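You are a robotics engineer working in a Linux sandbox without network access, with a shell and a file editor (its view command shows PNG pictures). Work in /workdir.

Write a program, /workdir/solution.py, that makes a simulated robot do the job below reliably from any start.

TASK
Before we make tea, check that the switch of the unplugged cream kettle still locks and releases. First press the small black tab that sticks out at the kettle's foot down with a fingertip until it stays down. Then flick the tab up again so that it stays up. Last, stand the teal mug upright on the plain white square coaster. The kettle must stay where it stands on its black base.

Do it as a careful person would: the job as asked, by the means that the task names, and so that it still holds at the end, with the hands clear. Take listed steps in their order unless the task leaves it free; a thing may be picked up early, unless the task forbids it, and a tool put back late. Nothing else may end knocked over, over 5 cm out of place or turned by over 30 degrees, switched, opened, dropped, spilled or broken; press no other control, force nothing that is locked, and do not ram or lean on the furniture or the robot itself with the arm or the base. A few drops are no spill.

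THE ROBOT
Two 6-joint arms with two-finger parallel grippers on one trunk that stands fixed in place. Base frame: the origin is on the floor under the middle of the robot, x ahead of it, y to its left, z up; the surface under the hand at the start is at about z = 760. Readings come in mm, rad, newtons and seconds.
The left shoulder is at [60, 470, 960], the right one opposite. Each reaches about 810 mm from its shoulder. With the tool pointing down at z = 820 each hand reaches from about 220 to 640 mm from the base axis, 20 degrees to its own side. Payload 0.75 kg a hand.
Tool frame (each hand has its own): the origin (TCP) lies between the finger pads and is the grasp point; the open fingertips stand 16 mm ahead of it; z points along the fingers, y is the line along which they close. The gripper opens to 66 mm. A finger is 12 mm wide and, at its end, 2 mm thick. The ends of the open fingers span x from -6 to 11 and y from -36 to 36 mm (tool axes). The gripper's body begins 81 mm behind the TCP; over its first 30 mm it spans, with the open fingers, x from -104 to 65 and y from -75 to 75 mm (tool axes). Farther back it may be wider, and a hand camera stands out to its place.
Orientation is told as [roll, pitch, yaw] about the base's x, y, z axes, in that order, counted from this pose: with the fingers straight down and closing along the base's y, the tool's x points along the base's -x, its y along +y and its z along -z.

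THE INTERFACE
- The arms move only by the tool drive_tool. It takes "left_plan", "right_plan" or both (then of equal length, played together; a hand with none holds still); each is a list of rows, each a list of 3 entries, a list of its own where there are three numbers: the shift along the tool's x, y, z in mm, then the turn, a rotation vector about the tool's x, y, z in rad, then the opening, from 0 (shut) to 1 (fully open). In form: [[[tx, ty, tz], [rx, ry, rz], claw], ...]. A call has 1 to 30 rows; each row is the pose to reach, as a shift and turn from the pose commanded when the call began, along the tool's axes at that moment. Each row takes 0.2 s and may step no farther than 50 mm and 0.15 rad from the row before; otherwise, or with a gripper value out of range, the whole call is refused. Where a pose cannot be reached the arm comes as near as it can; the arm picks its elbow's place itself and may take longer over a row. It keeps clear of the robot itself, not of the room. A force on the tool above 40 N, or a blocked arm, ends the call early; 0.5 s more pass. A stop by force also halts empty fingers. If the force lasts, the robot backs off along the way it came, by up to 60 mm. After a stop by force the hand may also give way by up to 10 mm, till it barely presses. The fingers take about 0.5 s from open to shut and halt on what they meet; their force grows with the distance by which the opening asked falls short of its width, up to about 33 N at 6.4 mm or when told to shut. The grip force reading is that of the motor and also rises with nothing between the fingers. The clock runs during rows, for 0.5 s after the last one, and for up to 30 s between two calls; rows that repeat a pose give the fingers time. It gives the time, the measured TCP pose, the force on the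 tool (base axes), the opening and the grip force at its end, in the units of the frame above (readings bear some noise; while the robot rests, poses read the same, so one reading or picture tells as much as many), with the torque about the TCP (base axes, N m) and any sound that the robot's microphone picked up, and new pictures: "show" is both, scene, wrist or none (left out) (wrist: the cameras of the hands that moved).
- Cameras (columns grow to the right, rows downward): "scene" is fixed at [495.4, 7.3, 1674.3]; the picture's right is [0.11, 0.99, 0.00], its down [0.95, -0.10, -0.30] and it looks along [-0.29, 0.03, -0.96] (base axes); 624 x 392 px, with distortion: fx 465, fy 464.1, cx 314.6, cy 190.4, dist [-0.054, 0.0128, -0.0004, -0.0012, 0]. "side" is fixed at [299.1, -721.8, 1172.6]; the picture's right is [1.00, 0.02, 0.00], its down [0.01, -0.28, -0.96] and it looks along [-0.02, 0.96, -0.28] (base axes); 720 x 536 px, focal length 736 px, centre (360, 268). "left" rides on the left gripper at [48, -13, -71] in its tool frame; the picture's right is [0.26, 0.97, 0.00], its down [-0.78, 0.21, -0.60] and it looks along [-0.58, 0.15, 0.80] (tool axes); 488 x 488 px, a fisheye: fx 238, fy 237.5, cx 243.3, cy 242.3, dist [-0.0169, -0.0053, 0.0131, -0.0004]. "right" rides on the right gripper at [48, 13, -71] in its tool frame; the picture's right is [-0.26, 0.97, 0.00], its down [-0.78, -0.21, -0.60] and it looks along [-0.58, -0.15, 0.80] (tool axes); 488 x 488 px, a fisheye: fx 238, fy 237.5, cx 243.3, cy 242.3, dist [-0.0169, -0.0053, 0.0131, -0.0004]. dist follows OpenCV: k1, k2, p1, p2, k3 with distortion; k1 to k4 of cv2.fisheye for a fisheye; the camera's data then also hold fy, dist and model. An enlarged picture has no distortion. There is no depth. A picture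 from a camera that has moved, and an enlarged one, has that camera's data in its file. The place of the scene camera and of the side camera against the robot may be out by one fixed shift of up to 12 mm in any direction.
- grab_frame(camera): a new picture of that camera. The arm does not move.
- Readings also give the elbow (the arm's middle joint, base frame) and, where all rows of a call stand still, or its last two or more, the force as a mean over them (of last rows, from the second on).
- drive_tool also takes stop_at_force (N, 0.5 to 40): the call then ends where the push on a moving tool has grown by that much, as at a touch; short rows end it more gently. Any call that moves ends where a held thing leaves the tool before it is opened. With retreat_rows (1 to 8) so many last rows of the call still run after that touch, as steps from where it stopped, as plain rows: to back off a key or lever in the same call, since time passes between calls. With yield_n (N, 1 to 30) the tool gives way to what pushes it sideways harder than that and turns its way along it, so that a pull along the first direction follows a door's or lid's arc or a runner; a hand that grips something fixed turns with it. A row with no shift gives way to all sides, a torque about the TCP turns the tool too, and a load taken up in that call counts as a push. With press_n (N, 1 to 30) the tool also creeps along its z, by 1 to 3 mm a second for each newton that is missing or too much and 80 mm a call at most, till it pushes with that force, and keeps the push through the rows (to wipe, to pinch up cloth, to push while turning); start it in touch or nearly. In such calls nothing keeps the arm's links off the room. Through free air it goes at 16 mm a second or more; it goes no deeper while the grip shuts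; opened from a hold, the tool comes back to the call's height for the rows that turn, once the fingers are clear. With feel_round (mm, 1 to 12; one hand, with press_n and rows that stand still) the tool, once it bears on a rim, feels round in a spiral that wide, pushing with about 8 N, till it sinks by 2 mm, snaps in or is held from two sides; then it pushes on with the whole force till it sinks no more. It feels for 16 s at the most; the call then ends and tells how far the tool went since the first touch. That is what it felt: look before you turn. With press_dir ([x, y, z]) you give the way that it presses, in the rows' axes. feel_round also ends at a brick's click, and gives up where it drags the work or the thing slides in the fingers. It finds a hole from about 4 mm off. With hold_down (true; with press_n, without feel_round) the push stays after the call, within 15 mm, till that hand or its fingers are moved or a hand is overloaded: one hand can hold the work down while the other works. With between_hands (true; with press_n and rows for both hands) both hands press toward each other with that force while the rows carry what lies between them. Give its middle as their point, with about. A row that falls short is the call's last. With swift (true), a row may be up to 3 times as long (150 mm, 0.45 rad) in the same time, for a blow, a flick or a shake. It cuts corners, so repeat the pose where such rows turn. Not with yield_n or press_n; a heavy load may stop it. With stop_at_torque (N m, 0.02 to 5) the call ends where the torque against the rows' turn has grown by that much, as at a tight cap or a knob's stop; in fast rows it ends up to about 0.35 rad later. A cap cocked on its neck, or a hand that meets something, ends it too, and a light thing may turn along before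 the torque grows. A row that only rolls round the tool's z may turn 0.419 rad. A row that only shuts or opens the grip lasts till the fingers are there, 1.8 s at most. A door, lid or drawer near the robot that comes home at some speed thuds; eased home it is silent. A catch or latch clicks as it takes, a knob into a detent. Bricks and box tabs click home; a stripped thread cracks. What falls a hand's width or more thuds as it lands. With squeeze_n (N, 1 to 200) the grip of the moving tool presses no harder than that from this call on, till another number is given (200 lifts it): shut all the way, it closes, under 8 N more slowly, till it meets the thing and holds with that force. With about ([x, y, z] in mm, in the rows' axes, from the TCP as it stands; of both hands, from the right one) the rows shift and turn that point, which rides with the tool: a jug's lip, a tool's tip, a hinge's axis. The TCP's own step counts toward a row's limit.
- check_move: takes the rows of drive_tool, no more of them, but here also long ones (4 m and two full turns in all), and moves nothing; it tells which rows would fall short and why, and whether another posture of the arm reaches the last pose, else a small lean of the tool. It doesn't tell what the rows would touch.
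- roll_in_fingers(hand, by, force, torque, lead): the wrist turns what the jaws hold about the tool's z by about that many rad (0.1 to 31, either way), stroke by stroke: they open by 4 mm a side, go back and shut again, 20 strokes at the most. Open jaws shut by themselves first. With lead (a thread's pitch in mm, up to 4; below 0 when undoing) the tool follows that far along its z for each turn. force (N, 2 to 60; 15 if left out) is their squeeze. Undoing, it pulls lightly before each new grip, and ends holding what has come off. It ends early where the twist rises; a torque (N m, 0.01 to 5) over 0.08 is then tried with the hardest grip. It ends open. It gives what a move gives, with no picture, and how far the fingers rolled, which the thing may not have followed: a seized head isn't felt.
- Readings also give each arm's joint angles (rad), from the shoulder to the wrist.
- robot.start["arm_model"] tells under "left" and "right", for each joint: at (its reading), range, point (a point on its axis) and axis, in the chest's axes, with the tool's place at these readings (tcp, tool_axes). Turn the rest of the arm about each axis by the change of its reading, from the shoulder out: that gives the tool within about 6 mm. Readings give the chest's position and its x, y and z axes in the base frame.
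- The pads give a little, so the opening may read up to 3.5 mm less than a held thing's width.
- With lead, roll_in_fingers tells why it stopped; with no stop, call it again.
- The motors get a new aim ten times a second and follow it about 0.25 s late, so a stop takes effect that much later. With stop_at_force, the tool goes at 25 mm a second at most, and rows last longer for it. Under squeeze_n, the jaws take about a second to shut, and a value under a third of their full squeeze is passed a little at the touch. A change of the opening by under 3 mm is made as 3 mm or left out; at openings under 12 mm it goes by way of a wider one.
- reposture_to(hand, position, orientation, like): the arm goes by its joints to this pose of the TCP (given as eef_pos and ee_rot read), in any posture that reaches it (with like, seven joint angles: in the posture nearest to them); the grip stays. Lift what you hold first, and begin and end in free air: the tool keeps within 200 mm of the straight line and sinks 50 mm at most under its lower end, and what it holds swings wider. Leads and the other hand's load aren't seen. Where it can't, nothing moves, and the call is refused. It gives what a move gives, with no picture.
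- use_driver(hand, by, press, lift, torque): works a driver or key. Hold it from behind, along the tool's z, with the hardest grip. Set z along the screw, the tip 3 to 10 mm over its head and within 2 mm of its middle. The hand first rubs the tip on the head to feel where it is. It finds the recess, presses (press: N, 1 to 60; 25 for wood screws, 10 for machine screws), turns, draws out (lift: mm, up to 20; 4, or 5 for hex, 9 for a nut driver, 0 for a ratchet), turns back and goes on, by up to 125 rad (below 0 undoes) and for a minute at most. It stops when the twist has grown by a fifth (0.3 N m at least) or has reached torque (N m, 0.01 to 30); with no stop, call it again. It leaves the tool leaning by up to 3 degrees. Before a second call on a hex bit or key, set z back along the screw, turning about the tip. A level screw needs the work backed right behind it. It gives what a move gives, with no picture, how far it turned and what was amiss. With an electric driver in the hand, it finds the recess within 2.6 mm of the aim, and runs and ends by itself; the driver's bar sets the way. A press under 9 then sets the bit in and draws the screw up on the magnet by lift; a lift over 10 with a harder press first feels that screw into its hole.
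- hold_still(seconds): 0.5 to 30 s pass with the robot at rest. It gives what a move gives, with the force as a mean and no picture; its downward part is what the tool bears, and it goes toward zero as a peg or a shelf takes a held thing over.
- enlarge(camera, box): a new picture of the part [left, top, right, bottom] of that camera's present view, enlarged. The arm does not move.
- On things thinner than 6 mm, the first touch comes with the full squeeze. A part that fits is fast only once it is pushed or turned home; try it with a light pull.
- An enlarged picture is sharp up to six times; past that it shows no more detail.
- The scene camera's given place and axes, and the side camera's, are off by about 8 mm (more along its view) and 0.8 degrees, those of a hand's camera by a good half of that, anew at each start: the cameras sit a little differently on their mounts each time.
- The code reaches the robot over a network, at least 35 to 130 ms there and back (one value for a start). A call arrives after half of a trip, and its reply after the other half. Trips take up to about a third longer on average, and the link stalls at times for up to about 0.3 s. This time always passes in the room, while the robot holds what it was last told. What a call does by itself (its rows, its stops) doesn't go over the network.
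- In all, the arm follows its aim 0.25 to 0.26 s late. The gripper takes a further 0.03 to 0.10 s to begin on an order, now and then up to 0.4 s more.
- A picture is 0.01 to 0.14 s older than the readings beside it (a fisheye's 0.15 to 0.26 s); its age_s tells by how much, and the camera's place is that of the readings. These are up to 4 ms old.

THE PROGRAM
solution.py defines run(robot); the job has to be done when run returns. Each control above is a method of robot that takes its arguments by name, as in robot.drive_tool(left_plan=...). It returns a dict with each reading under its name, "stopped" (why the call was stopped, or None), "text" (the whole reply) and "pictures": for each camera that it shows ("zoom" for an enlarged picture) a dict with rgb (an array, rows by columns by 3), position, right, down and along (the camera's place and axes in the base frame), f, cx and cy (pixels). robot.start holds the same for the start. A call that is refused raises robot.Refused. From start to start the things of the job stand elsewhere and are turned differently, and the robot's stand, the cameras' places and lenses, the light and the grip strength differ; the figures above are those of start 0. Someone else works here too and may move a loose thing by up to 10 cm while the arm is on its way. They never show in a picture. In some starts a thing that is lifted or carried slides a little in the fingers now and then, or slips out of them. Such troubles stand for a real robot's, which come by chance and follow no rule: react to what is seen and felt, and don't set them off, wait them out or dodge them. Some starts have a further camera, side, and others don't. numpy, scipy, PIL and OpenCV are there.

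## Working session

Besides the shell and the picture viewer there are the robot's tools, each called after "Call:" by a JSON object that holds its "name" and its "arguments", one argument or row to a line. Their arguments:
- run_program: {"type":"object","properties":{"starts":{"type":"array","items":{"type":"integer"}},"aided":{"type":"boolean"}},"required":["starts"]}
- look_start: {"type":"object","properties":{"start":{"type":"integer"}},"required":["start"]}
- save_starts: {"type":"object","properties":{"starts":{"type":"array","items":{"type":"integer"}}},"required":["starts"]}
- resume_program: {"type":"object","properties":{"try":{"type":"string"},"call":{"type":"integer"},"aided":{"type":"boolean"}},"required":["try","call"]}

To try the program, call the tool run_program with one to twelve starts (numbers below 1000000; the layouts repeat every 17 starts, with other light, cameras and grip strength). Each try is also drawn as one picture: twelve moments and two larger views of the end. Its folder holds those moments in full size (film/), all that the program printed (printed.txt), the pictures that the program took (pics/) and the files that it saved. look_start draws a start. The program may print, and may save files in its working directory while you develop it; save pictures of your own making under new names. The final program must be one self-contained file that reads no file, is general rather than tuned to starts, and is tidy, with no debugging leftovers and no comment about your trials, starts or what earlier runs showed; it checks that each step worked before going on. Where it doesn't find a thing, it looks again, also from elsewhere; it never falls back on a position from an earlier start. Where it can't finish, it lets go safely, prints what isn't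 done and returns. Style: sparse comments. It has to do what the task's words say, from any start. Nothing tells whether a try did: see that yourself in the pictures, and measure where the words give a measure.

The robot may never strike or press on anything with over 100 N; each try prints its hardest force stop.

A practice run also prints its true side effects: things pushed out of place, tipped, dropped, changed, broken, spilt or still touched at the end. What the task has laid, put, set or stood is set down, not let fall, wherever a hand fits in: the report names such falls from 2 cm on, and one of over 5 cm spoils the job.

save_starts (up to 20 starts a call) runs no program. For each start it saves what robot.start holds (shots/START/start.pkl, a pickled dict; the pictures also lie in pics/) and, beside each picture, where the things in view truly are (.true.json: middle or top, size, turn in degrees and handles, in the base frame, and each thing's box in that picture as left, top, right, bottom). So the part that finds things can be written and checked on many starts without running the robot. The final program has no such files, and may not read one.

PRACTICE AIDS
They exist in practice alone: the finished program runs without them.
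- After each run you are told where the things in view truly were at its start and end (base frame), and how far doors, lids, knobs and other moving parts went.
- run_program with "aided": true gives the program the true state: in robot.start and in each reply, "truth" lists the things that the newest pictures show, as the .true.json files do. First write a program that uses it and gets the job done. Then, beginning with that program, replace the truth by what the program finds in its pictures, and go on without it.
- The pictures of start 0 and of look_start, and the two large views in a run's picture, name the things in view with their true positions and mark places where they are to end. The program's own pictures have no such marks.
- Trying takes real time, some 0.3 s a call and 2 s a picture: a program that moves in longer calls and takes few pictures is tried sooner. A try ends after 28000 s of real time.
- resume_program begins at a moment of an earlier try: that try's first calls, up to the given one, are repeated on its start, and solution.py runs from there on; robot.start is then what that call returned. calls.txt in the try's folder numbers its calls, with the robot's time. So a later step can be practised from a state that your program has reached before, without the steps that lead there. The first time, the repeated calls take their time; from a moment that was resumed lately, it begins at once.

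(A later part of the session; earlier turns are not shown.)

View /workdir/pics/m_scene0.png

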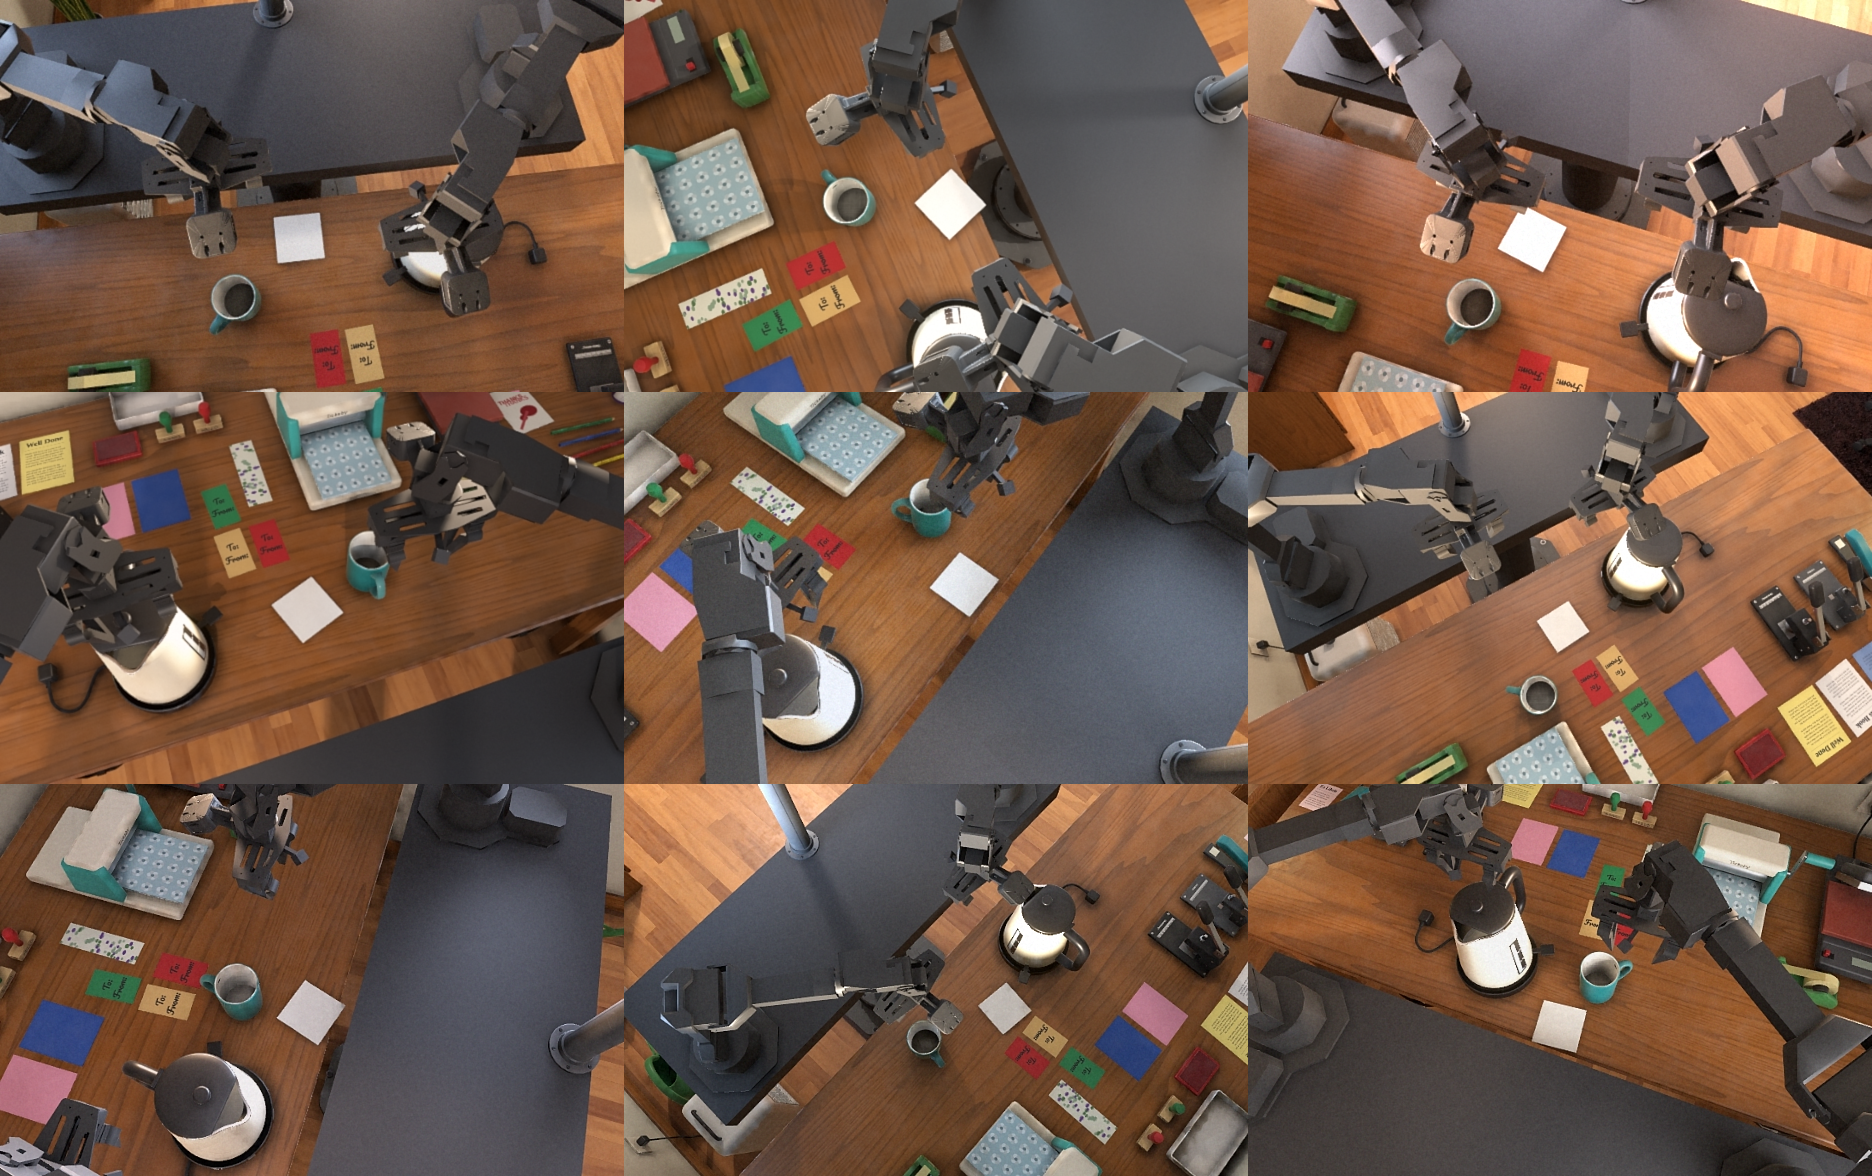

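View /workdir/pics/m_scene1.png

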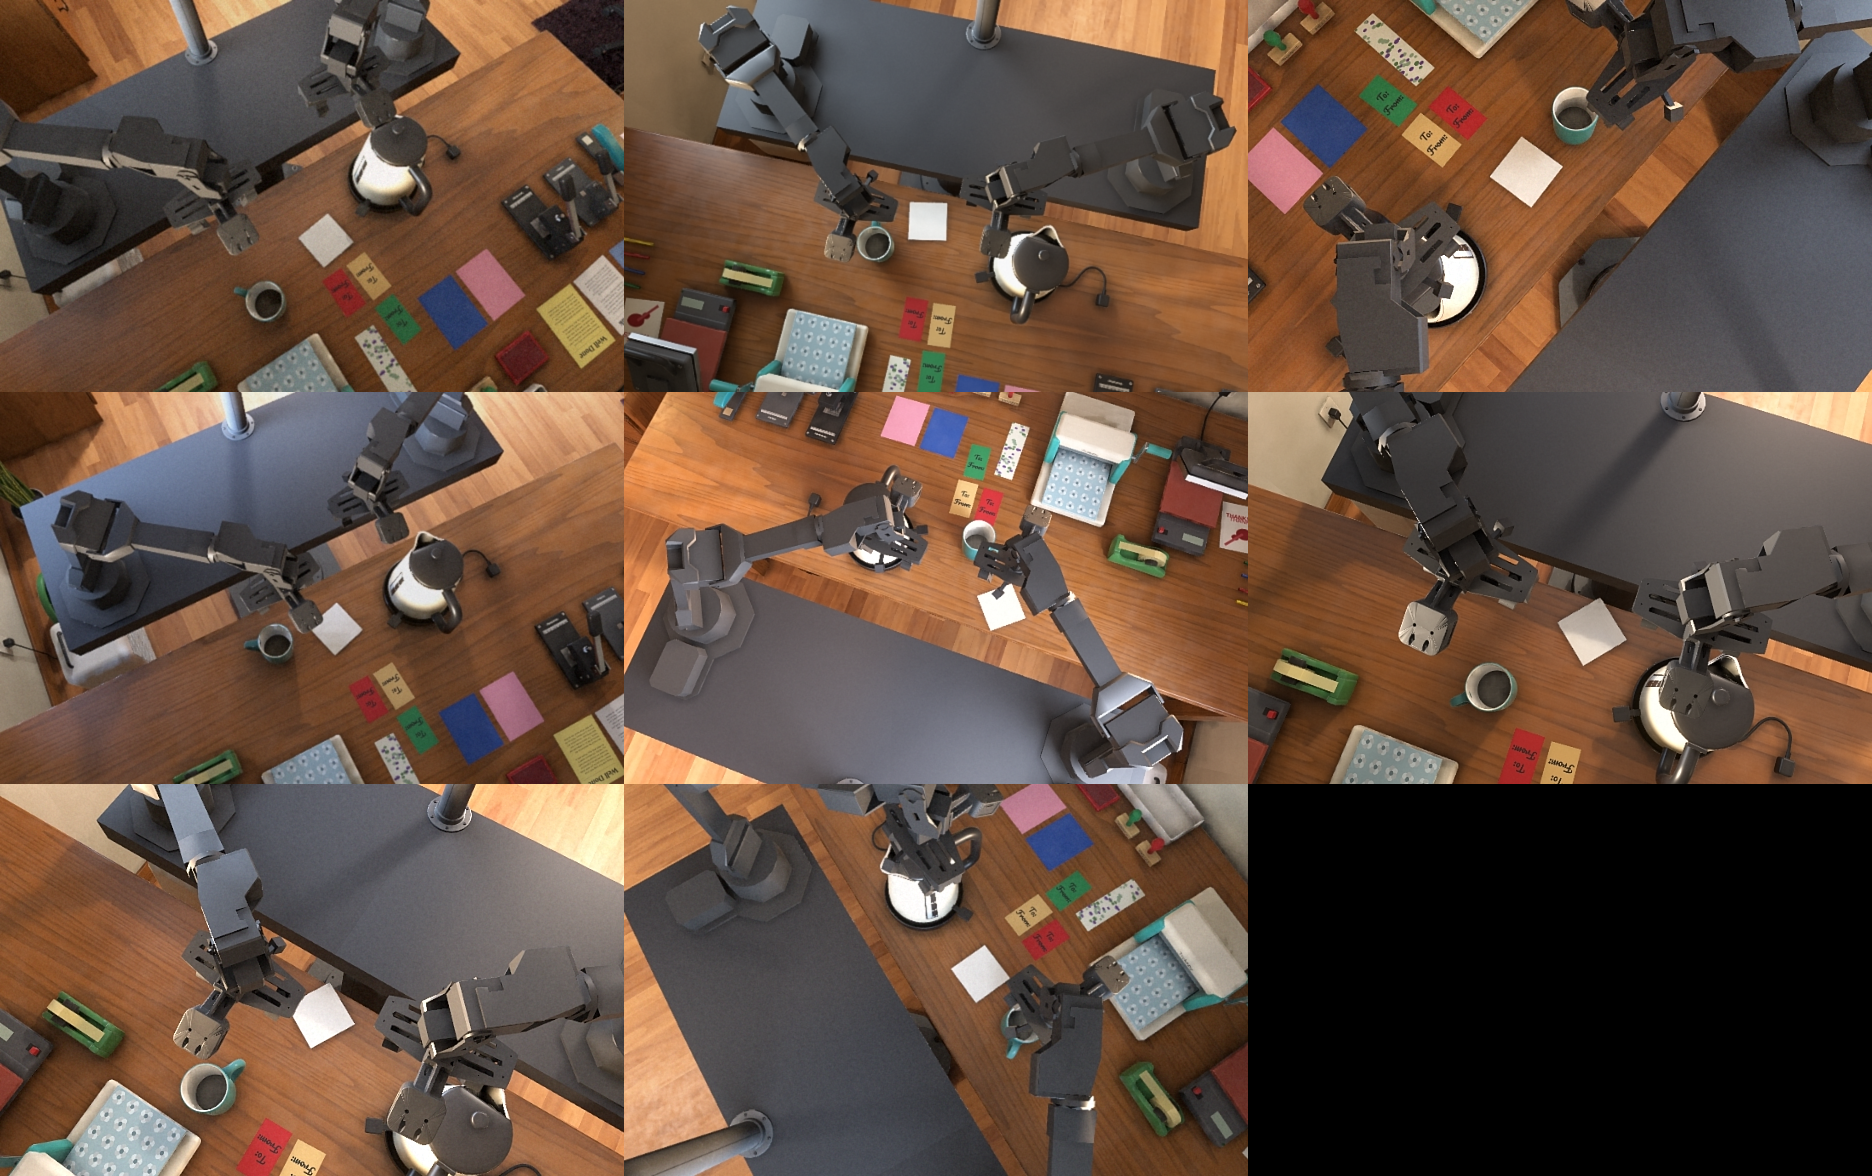

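```bash
cd /workdir; python3 -c "
from PIL import Image
import glob
ims=[Image.open(f'shots/{s}/pics/000_side.png') for s in range(17)]
print([i.size for i in ims])
w,h=480,357
M=Image.new('RGB',(w*4,h*3))
for i,im in enumerate(ims[:12]): M.paste(im.resize((w,h)),((i%4)*w,(i//4)*h))
M.save('pics/m_side.png')
ims=[Image.open(f'shots/{s}/pics/000_{c}.png') for s in (1,2,6,13) for c in ('left','right')]
print([i.size for i in ims])
w,h=488,488
M=Image.new('RGB',(w*4,h*2))
for i,im in enumerate(ims): M.paste(im,((i%4)*w,(i//4)*h))
M.save('pics/m_wrist.png')
im=Image.open('shots/0/pics/000_side.png').crop((330,180,530,400)).resize((1000,1100),Image.LANCZOS).save('pics/k0.png')
"
python3 - <<'E'
import pickle,numpy as np
for s in range(17):
    d=pickle.load(open(f'/workdir/shots/{s}/start.pkl','rb'))
    for c in ('scene','side','left','right'):
        p=d['pictures'][c]; print(s,c,p['position'],p['along'],p['f'],p['cx'],p['cy'],p.get('model'),p.get('dist')) if c!='right' else None
E
```

```text
[(720, 536), (720, 536), (720, 536), (720, 536), (720, 536), (720, 536), (720, 536), (720, 536), (720, 536), (720, 536), (720, 536), (720, 536), (720, 536), (720, 536), (720, 536), (720, 536), (720, 536)]
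[(488, 488), (488, 488), (488, 488), (488, 488), (488, 488), (488, 488), (488, 488), (488, 488)]
0 scene [ 495.4    7.3 1674.3] [-0.2937  0.0323 -0.9553] 465.0 314.6 190.4 radial [-0.054   0.0128 -0.0004 -0.0012  0.    ]
0 side [ 299.1 -721.8 1172.6] [-0.019   0.9608 -0.2766] 736.3 360.0 268.0 None None
0 left [ 326.4  176.3 1099.6] [ 0.569   0.1605 -0.8065] 238.0 243.3 242.3 fisheye [-0.0169 -0.0053  0.0131 -0.0004]
1 scene [ 346.6   54.7 1701.2] [-0.0486 -0.1138 -0.9923] 499.2 314.6 190.4 radial [-0.054   0.0128 -0.0004 -0.0012  0.    ]
1 side [ 899.8  392.  1088.9] [-0.7668 -0.6179 -0.1739] 646.3 360.0 268.0 None None
1 left [ 266.5  149.9 1164.7] [ 0.5698  0.161  -0.8058] 238.0 243.3 242.3 fisheye [-0.0169 -0.0053  0.0131 -0.0004]
2 scene [ 522.6   64.2 1677.6] [-0.2973 -0.0914 -0.9504] 503.6 314.6 190.4 radial [-0.054   0.0128 -0.0004 -0.0012  0.    ]
2 side [ 654.7 -636.8 1113.6] [-0.4576  0.8604 -0.2243] 713.2 360.0 268.0 None None
2 left [ 264.5  154.8 1157.4] [ 0.5699  0.1577 -0.8065] 238.0 243.3 242.3 fisheye [-0.0169 -0.0053  0.0131 -0.0004]
3 scene [  66.8  114.5 1621.5] [ 0.4088 -0.1288 -0.9035] 507.1 314.6 190.4 radial [-0.054   0.0128 -0.0004 -0.0012  0.    ]
3 side [ 875.2  456.3 1156.6] [-0.7343 -0.6155 -0.2863] 671.6 360.0 268.0 None None
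3 left [ 296.8  225.5 1139.3] [ 0.571   0.1595 -0.8053] 238.0 243.3 242.3 fisheye [-0.0169 -0.0053  0.0131 -0.0004]
4 scene [  88.9  240.8 1664.8] [ 0.2305 -0.3127 -0.9215] 507.1 314.6 190.4 radial [-0.054   0.0128 -0.0004 -0.0012  0.    ]
4 side [ 746.1 -552.2 1073.8] [-0.6487  0.7421 -0.1688] 719.3 360.0 268.0 None None
4 left [ 318.9  190.4 1099.4] [ 0.5699  0.1588 -0.8062] 238.0 243.3 242.3 fisheye [-0.0169 -0.0053  0.0131 -0.0004]
5 scene [ 585.7 -117.  1663.1] [-0.264   0.1485 -0.953 ] 378.1 314.6 190.4 radial [-0.054   0.0128 -0.0004 -0.0012  0.    ]
5 side [ 668.8 -680.3 1187.7] [-0.3809  0.8665 -0.3227] 687.2 360.0 268.0 None None
5 left [ 281.7  117.2 1125.2] [ 0.5699  0.1596 -0.8061] 238.0 243.3 242.3 fisheye [-0.0169 -0.0053  0.0131 -0.0004]
6 scene [ 155.4  332.9 1672.8] [ 0.1169 -0.3959 -0.9108] 507.1 314.6 190.4 radial [-0.054   0.0128 -0.0004 -0.0012  0.    ]
6 side [ 799.7 -666.5 1371.1] [-0.5272  0.7406 -0.4167] 736.3 360.0 268.0 None None
6 left [ 356.8  387.6 1132.4] [ 0.5685  0.1529 -0.8084] 238.0 243.3 242.3 fisheye [-0.0169 -0.0053  0.0131 -0.0004]
7 scene [ 532.5 -266.  1992.4] [-0.1908  0.2048 -0.96  ] 507.1 314.6 190.4 radial [-0.054   0.0128 -0.0004 -0.0012  0.    ]
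7 side [ 747.9 -603.1 1131.3] [-0.6031  0.76   -0.2423] 713.5 360.0 268.0 None None
7 left [ 223.4   91.6 1160.8] [ 0.5721  0.1615 -0.8042] 238.0 243.3 242.3 fisheye [-0.0169 -0.0053  0.0131 -0.0004]
8 scene [  -5.3 -115.6 1640.4] [ 0.3784  0.1418 -0.9147] 434.6 314.6 190.4 radial [-0.054   0.0128 -0.0004 -0.0012  0.    ]
8 side [-103.6 -556.1 1249.8] [ 0.43    0.8047 -0.4095] 736.3 360.0 268.0 None None
8 left [ 324.9  179.7 1098.8] [ 0.5697  0.1607 -0.8061] 238.0 243.3 242.3 fisheye [-0.0169 -0.0053  0.0131 -0.0004]
9 scene [ 582.8 -134.1 1649.3] [-0.3048  0.1993 -0.9313] 380.6 314.6 190.4 radial [-0.054   0.0128 -0.0004 -0.0012  0.    ]
9 side [ 778.3 -614.2 1150.9] [-0.6158  0.7383 -0.2751] 698.0 360.0 268.0 None None
9 left [ 218.7  101.  1146.9] [ 0.5717  0.1578 -0.8051] 238.0 243.3 242.3 fisheye [-0.0169 -0.0053  0.0131 -0.0004]
10 scene [ 448.    26.4 2027.9] [-0.2037 -0.0432 -0.9781] 507.1 314.6 190.4 radial [-0.054   0.0128 -0.0004 -0.0012  0.    ]
10 side [ 818.9  340.1 1190.8] [-0.762  -0.5388 -0.3592] 657.7 360.0 268.0 None None
10 left [ 222.2   93.6 1136.6] [ 0.5741  0.1611 -0.8028] 238.0 243.3 242.3 fisheye [-0.0169 -0.0053  0.0131 -0.0004]
11 scene [ 243.5   81.5 1667.3] [ 0.1153 -0.1297 -0.9848] 507.1 314.6 190.4 radial [-0.054   0.0128 -0.0004 -0.0012  0.    ]
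11 side [ 767.3 -523.9 1149.1] [-0.6431  0.7093 -0.2885] 653.0 360.0 268.0 None None
11 left [ 324.8  176.4 1099.2] [ 0.5699  0.1588 -0.8061] 238.0 243.3 242.3 fisheye [-0.0169 -0.0053  0.0131 -0.0004]
12 scene [ 630.1 -181.  1999.9] [-0.2726  0.1404 -0.9518] 507.1 314.6 190.4 radial [-0.054   0.0128 -0.0004 -0.0012  0.    ]
12 side [ 796.2  439.4 1170. ] [-0.6751 -0.6621 -0.3254] 641.2 360.0 268.0 None None
12 left [ 223.3   88.5 1148.2] [ 0.5735  0.1595 -0.8036] 238.0 243.3 242.3 fisheye [-0.0169 -0.0053  0.0131 -0.0004]
13 scene [  48.6 -115.4 2009.2] [ 0.2337  0.0835 -0.9687] 507.1 314.6 190.4 radial [-0.054   0.0128 -0.0004 -0.0012  0.    ]
13 side [ 713.2 -593.4 1251.7] [-0.55    0.7059 -0.4464] 612.4 360.0 268.0 None None
13 left [ 235.5   49.8 1142. ] [ 0.5722  0.1627 -0.8038] 238.0 243.3 242.3 fisheye [-0.0169 -0.0053  0.0131 -0.0004]
14 scene [ 427.6  -14.5 1688.8] [-0.2457 -0.0841 -0.9657] 507.1 314.6 190.4 radial [-0.054   0.0128 -0.0004 -0.0012  0.    ]
14 side [ 897.2  292.4 1090. ] [-0.8159 -0.5521 -0.1716] 664.0 360.0 268.0 None None
14 left [ 228.2   75.4 1130.8] [ 0.5723  0.1645 -0.8034] 238.0 243.3 242.3 fisheye [-0.0169 -0.0053  0.0131 -0.0004]
15 scene [ 479.5  110.8 1687.7] [-0.279  -0.1714 -0.9449] 507.1 314.6 190.4 radial [-0.054   0.0128 -0.0004 -0.0012  0.    ]
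15 side [ 811.9 -470.1 1205.5] [-0.6806  0.6367 -0.3625] 653.1 360.0 268.0 None None
15 left [ 264.9  154.1 1137.2] [ 0.5719  0.159  -0.8047] 238.0 243.3 242.3 fisheye [-0.0169 -0.0053  0.0131 -0.0004]
16 scene [ 179.   -59.1 1679.5] [ 0.1018  0.1628 -0.9814] 423.6 314.6 190.4 radial [-0.054   0.0128 -0.0004 -0.0012  0.    ]
16 side [-260.6  436.4 1201.8] [ 0.7218 -0.5925 -0.3577] 736.3 360.0 268.0 None None
16 left [ 258.1  167.3 1170.3] [ 0.5733  0.158  -0.804 ] 238.0 243.3 242.3 fisheye [-0.0169 -0.0053  0.0131 -0.0004]
```

View /workdir/pics/m_side.png

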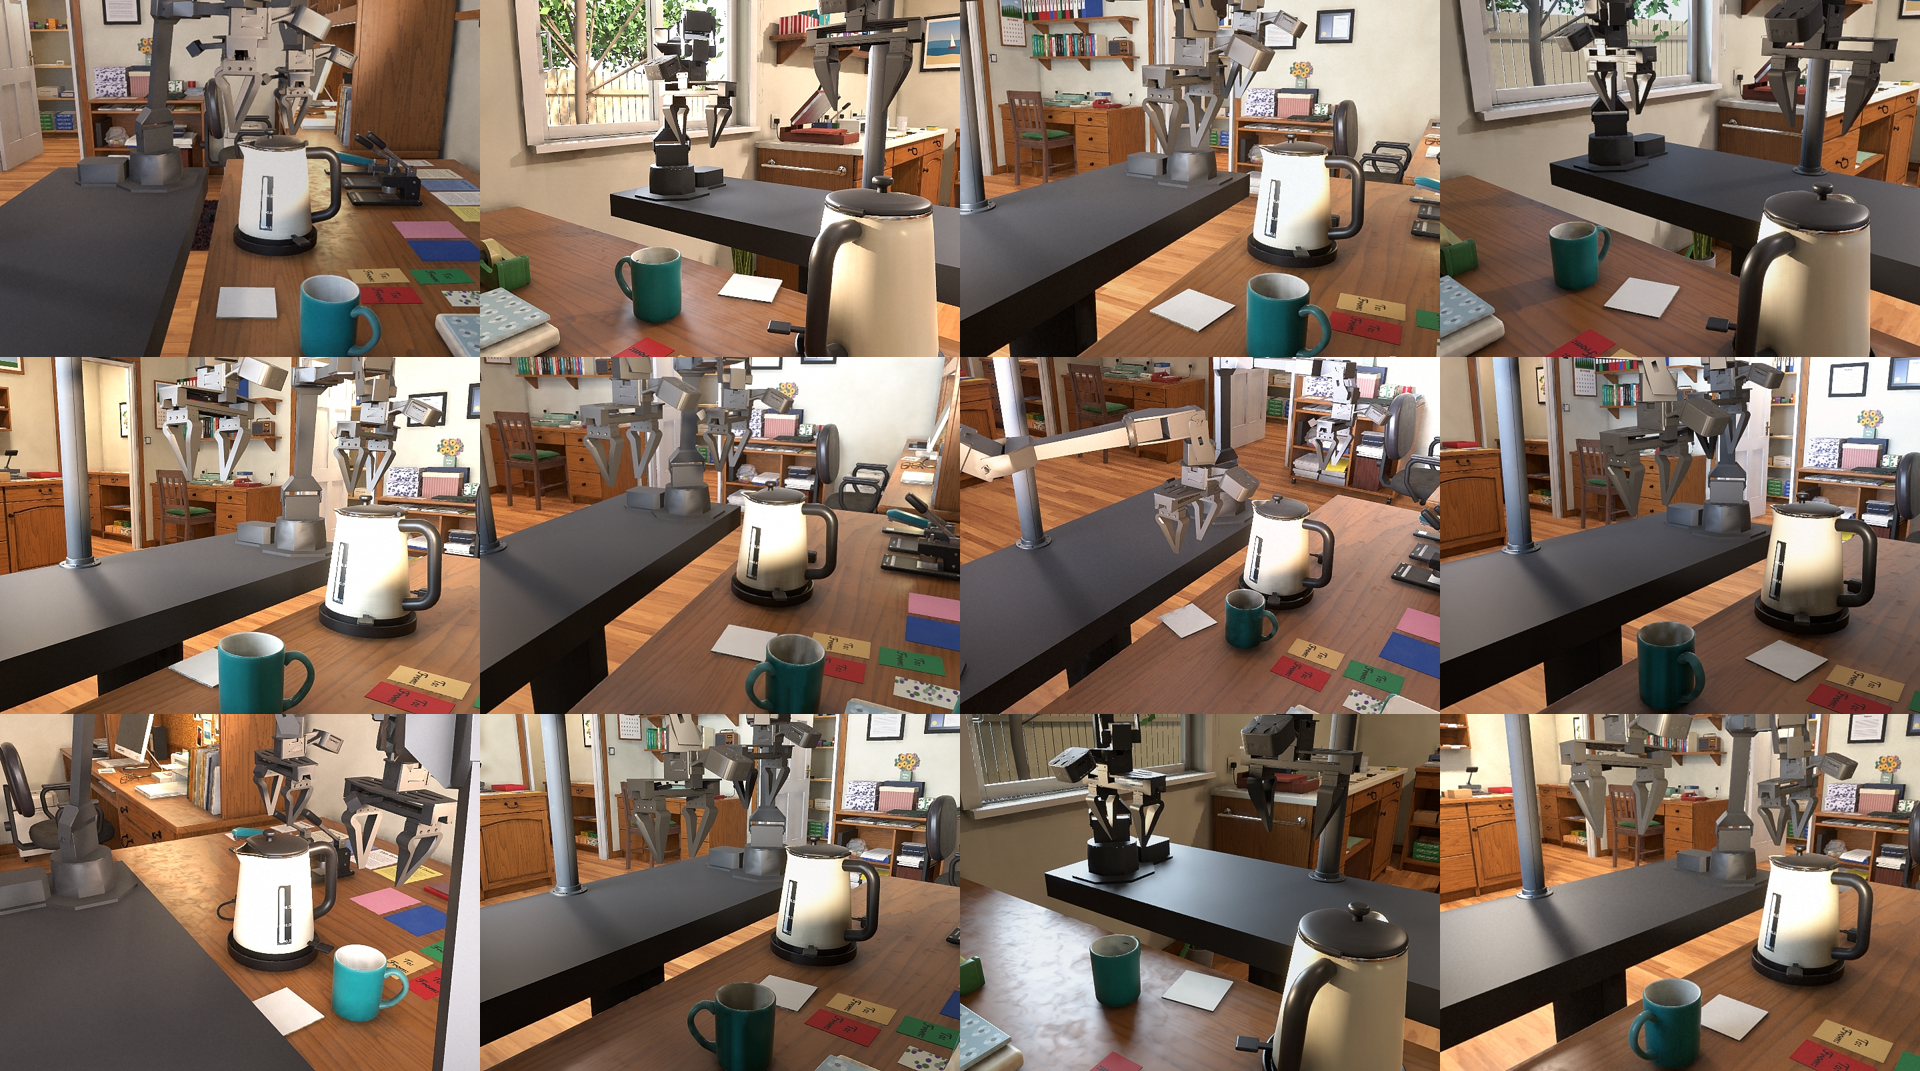

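View /workdir/pics/m_wrist.png

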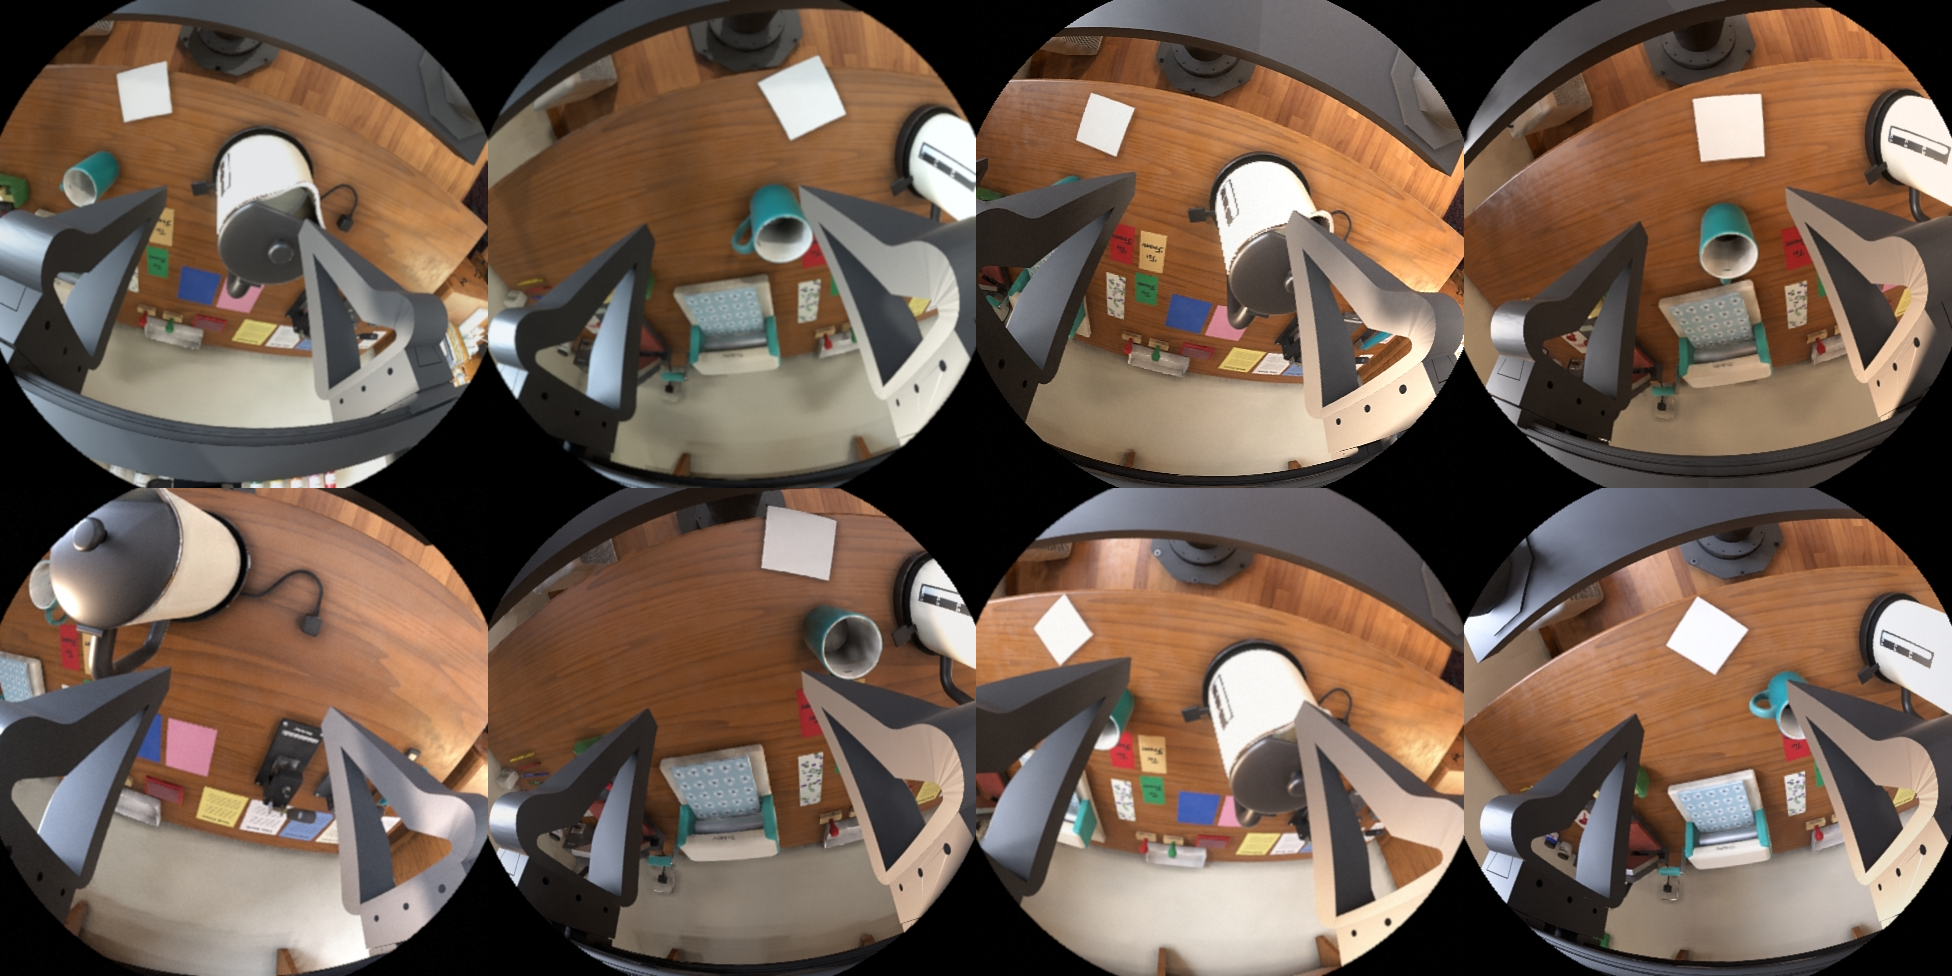

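View /workdir/pics/k0.png

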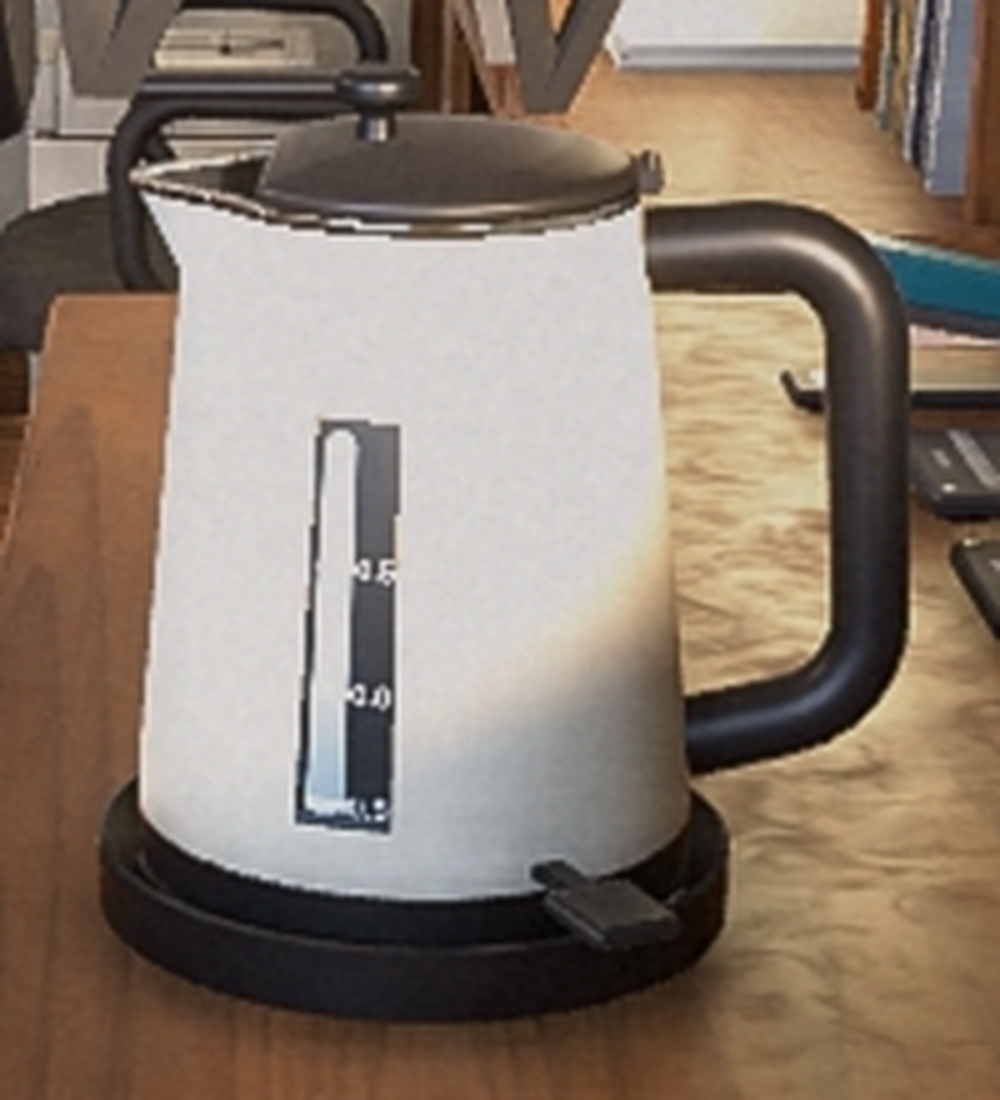

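```bash
mkdir -p /workdir/dev; cd /workdir; cat > dev/cam.py <<'E'
import numpy as np, json, pickle, cv2
from PIL import Image
from scipy.spatial.transform import Rotation as Rot
class Cam:
    def __init__(s,p):
        s.rgb=p.get('rgb'); s.p=np.array(p['position'],float)
        R=np.array([p['right'],p['down'],p['along']],float).T
        u,_,v=np.linalg.svd(R); s.R=u@v
        s.f=np.array([p['f'],p.get('fy',p['f'])]); s.c=np.array([p['cx'],p['cy']])
        s.model=p.get('model'); s.k=np.array(p.get('dist',[0]*5),float)
    def proj(s,P):
        q=(np.asarray(P,float)-s.p)@s.R
        if s.model=='fisheye':
            r=np.hypot(q[...,0],q[...,1])+1e-12; t=np.arctan2(r,q[...,2]); t2=t*t; k=s.k
            d=t*(1+t2*(k[0]+t2*(k[1]+t2*(k[2]+t2*k[3]))))
            xy=q[...,:2]*(d/r)[...,None]
        else:
            xy=q[...,:2]/np.maximum(q[...,2:],1e-6)
            if s.model=='radial':
                x,y=xy[...,0],xy[...,1]; r2=x*x+y*y; k=s.k; g=1+r2*(k[0]+r2*(k[1]+r2*k[4]))
                xy=np.stack([x*g+2*k[2]*x*y+k[3]*(r2+2*x*x),y*g+k[2]*(r2+2*y*y)+2*k[3]*x*y],-1)
        return xy*s.f+s.c
    def ray(s,uv):
        xy=(np.asarray(uv,float)-s.c)/s.f
        if s.model=='fisheye':
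            d=np.hypot(xy[...,0],xy[...,1])+1e-12; t=d.copy(); k=s.k
            for _ in range(8):
                t2=t*t; t=d/(1+t2*(k[0]+t2*(k[1]+t2*(k[2]+t2*k[3]))))
            q=np.concatenate([xy*(np.sin(t)/d)[...,None],np.cos(t)[...,None]],-1)
        else:
            p=xy.copy()
            if s.model=='radial':
                for _ in range(8):
                    x,y=p[...,0],p[...,1]; r2=x*x+y*y; k=s.k; g=1+r2*(k[0]+r2*(k[1]+r2*k[4]))
                    p=np.stack([(xy[...,0]-2*k[2]*x*y-k[3]*(r2+2*x*x))/g,(xy[...,1]-k[2]*(r2+2*y*y)-2*k[3]*x*y)/g],-1)
            q=np.concatenate([p,np.ones(p.shape[:-1]+(1,))],-1); q/=np.linalg.norm(q,axis=-1,keepdims=True)
        return q@s.R.T
    def onz(s,uv,z):
        d=s.ray(uv); return s.p+d*((z-s.p[2])/d[...,2])[...,None]
def load(png):
    p=json.load(open(png[:-4]+'.json')); p['rgb']=np.array(Image.open(png).convert('RGB')); return p
def truth(s):
    T={}
    import glob
    for f in sorted(glob.glob(f'/workdir/shots/{s}/pics/*.true.json')):
        for t in json.load(open(f))['things']: T.setdefault(t['name'],t)
    return T
def circ(c,r,z,n=90):
    a=np.linspace(0,2*np.pi,n); return np.stack([c[0]+r*np.cos(a),c[1]+r*np.sin(a),np.full(n,z)],-1)
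def draw(im,uv,col,S=1):
    cv2.polylines(im,[np.int32(np.round(((uv+.5)*S-.5)*16))],False,col,1,cv2.LINE_AA,4)
E
cat > dev/ov.py <<'E'
import sys; sys.path.insert(0,'dev')
from cam import *
out=[]
for s in (0,1,2,6):
  T=truth(s); row=[]
  for c in ('left','right'):
    C=Cam(load(f'shots/{s}/pics/000_{c}.png')); im=C.rgb.copy()
    b=T['kettle base']['centre']; draw(im,C.proj(circ(b,89.5,783)),(0,255,0))
    m=T['mug']['centre']; draw(im,C.proj(circ(m,39,855)),(0,255,0))
    k=T['blank coaster']; a=np.radians(k['yaw']+45+90*np.arange(5)); draw(im,C.proj(np.stack([k['centre'][0]+67.2*np.cos(a),k['centre'][1]+67.2*np.sin(a),0*a+764],-1)),(0,255,0))
    for t in json.load(open(f'shots/{s}/pics/000_{c}.true.json'))['things']:
        if t['name'] in('mug','blank coaster','kettle switch') and 'box' in t: cv2.rectangle(im,t['box'][:2],t['box'][2:],(255,0,255))
    row.append(im)
  out.append(np.vstack(row))
Image.fromarray(np.hstack(out)).save('pics/ov.png')
E
python3 dev/ov.py
```

```text
(no output)
```

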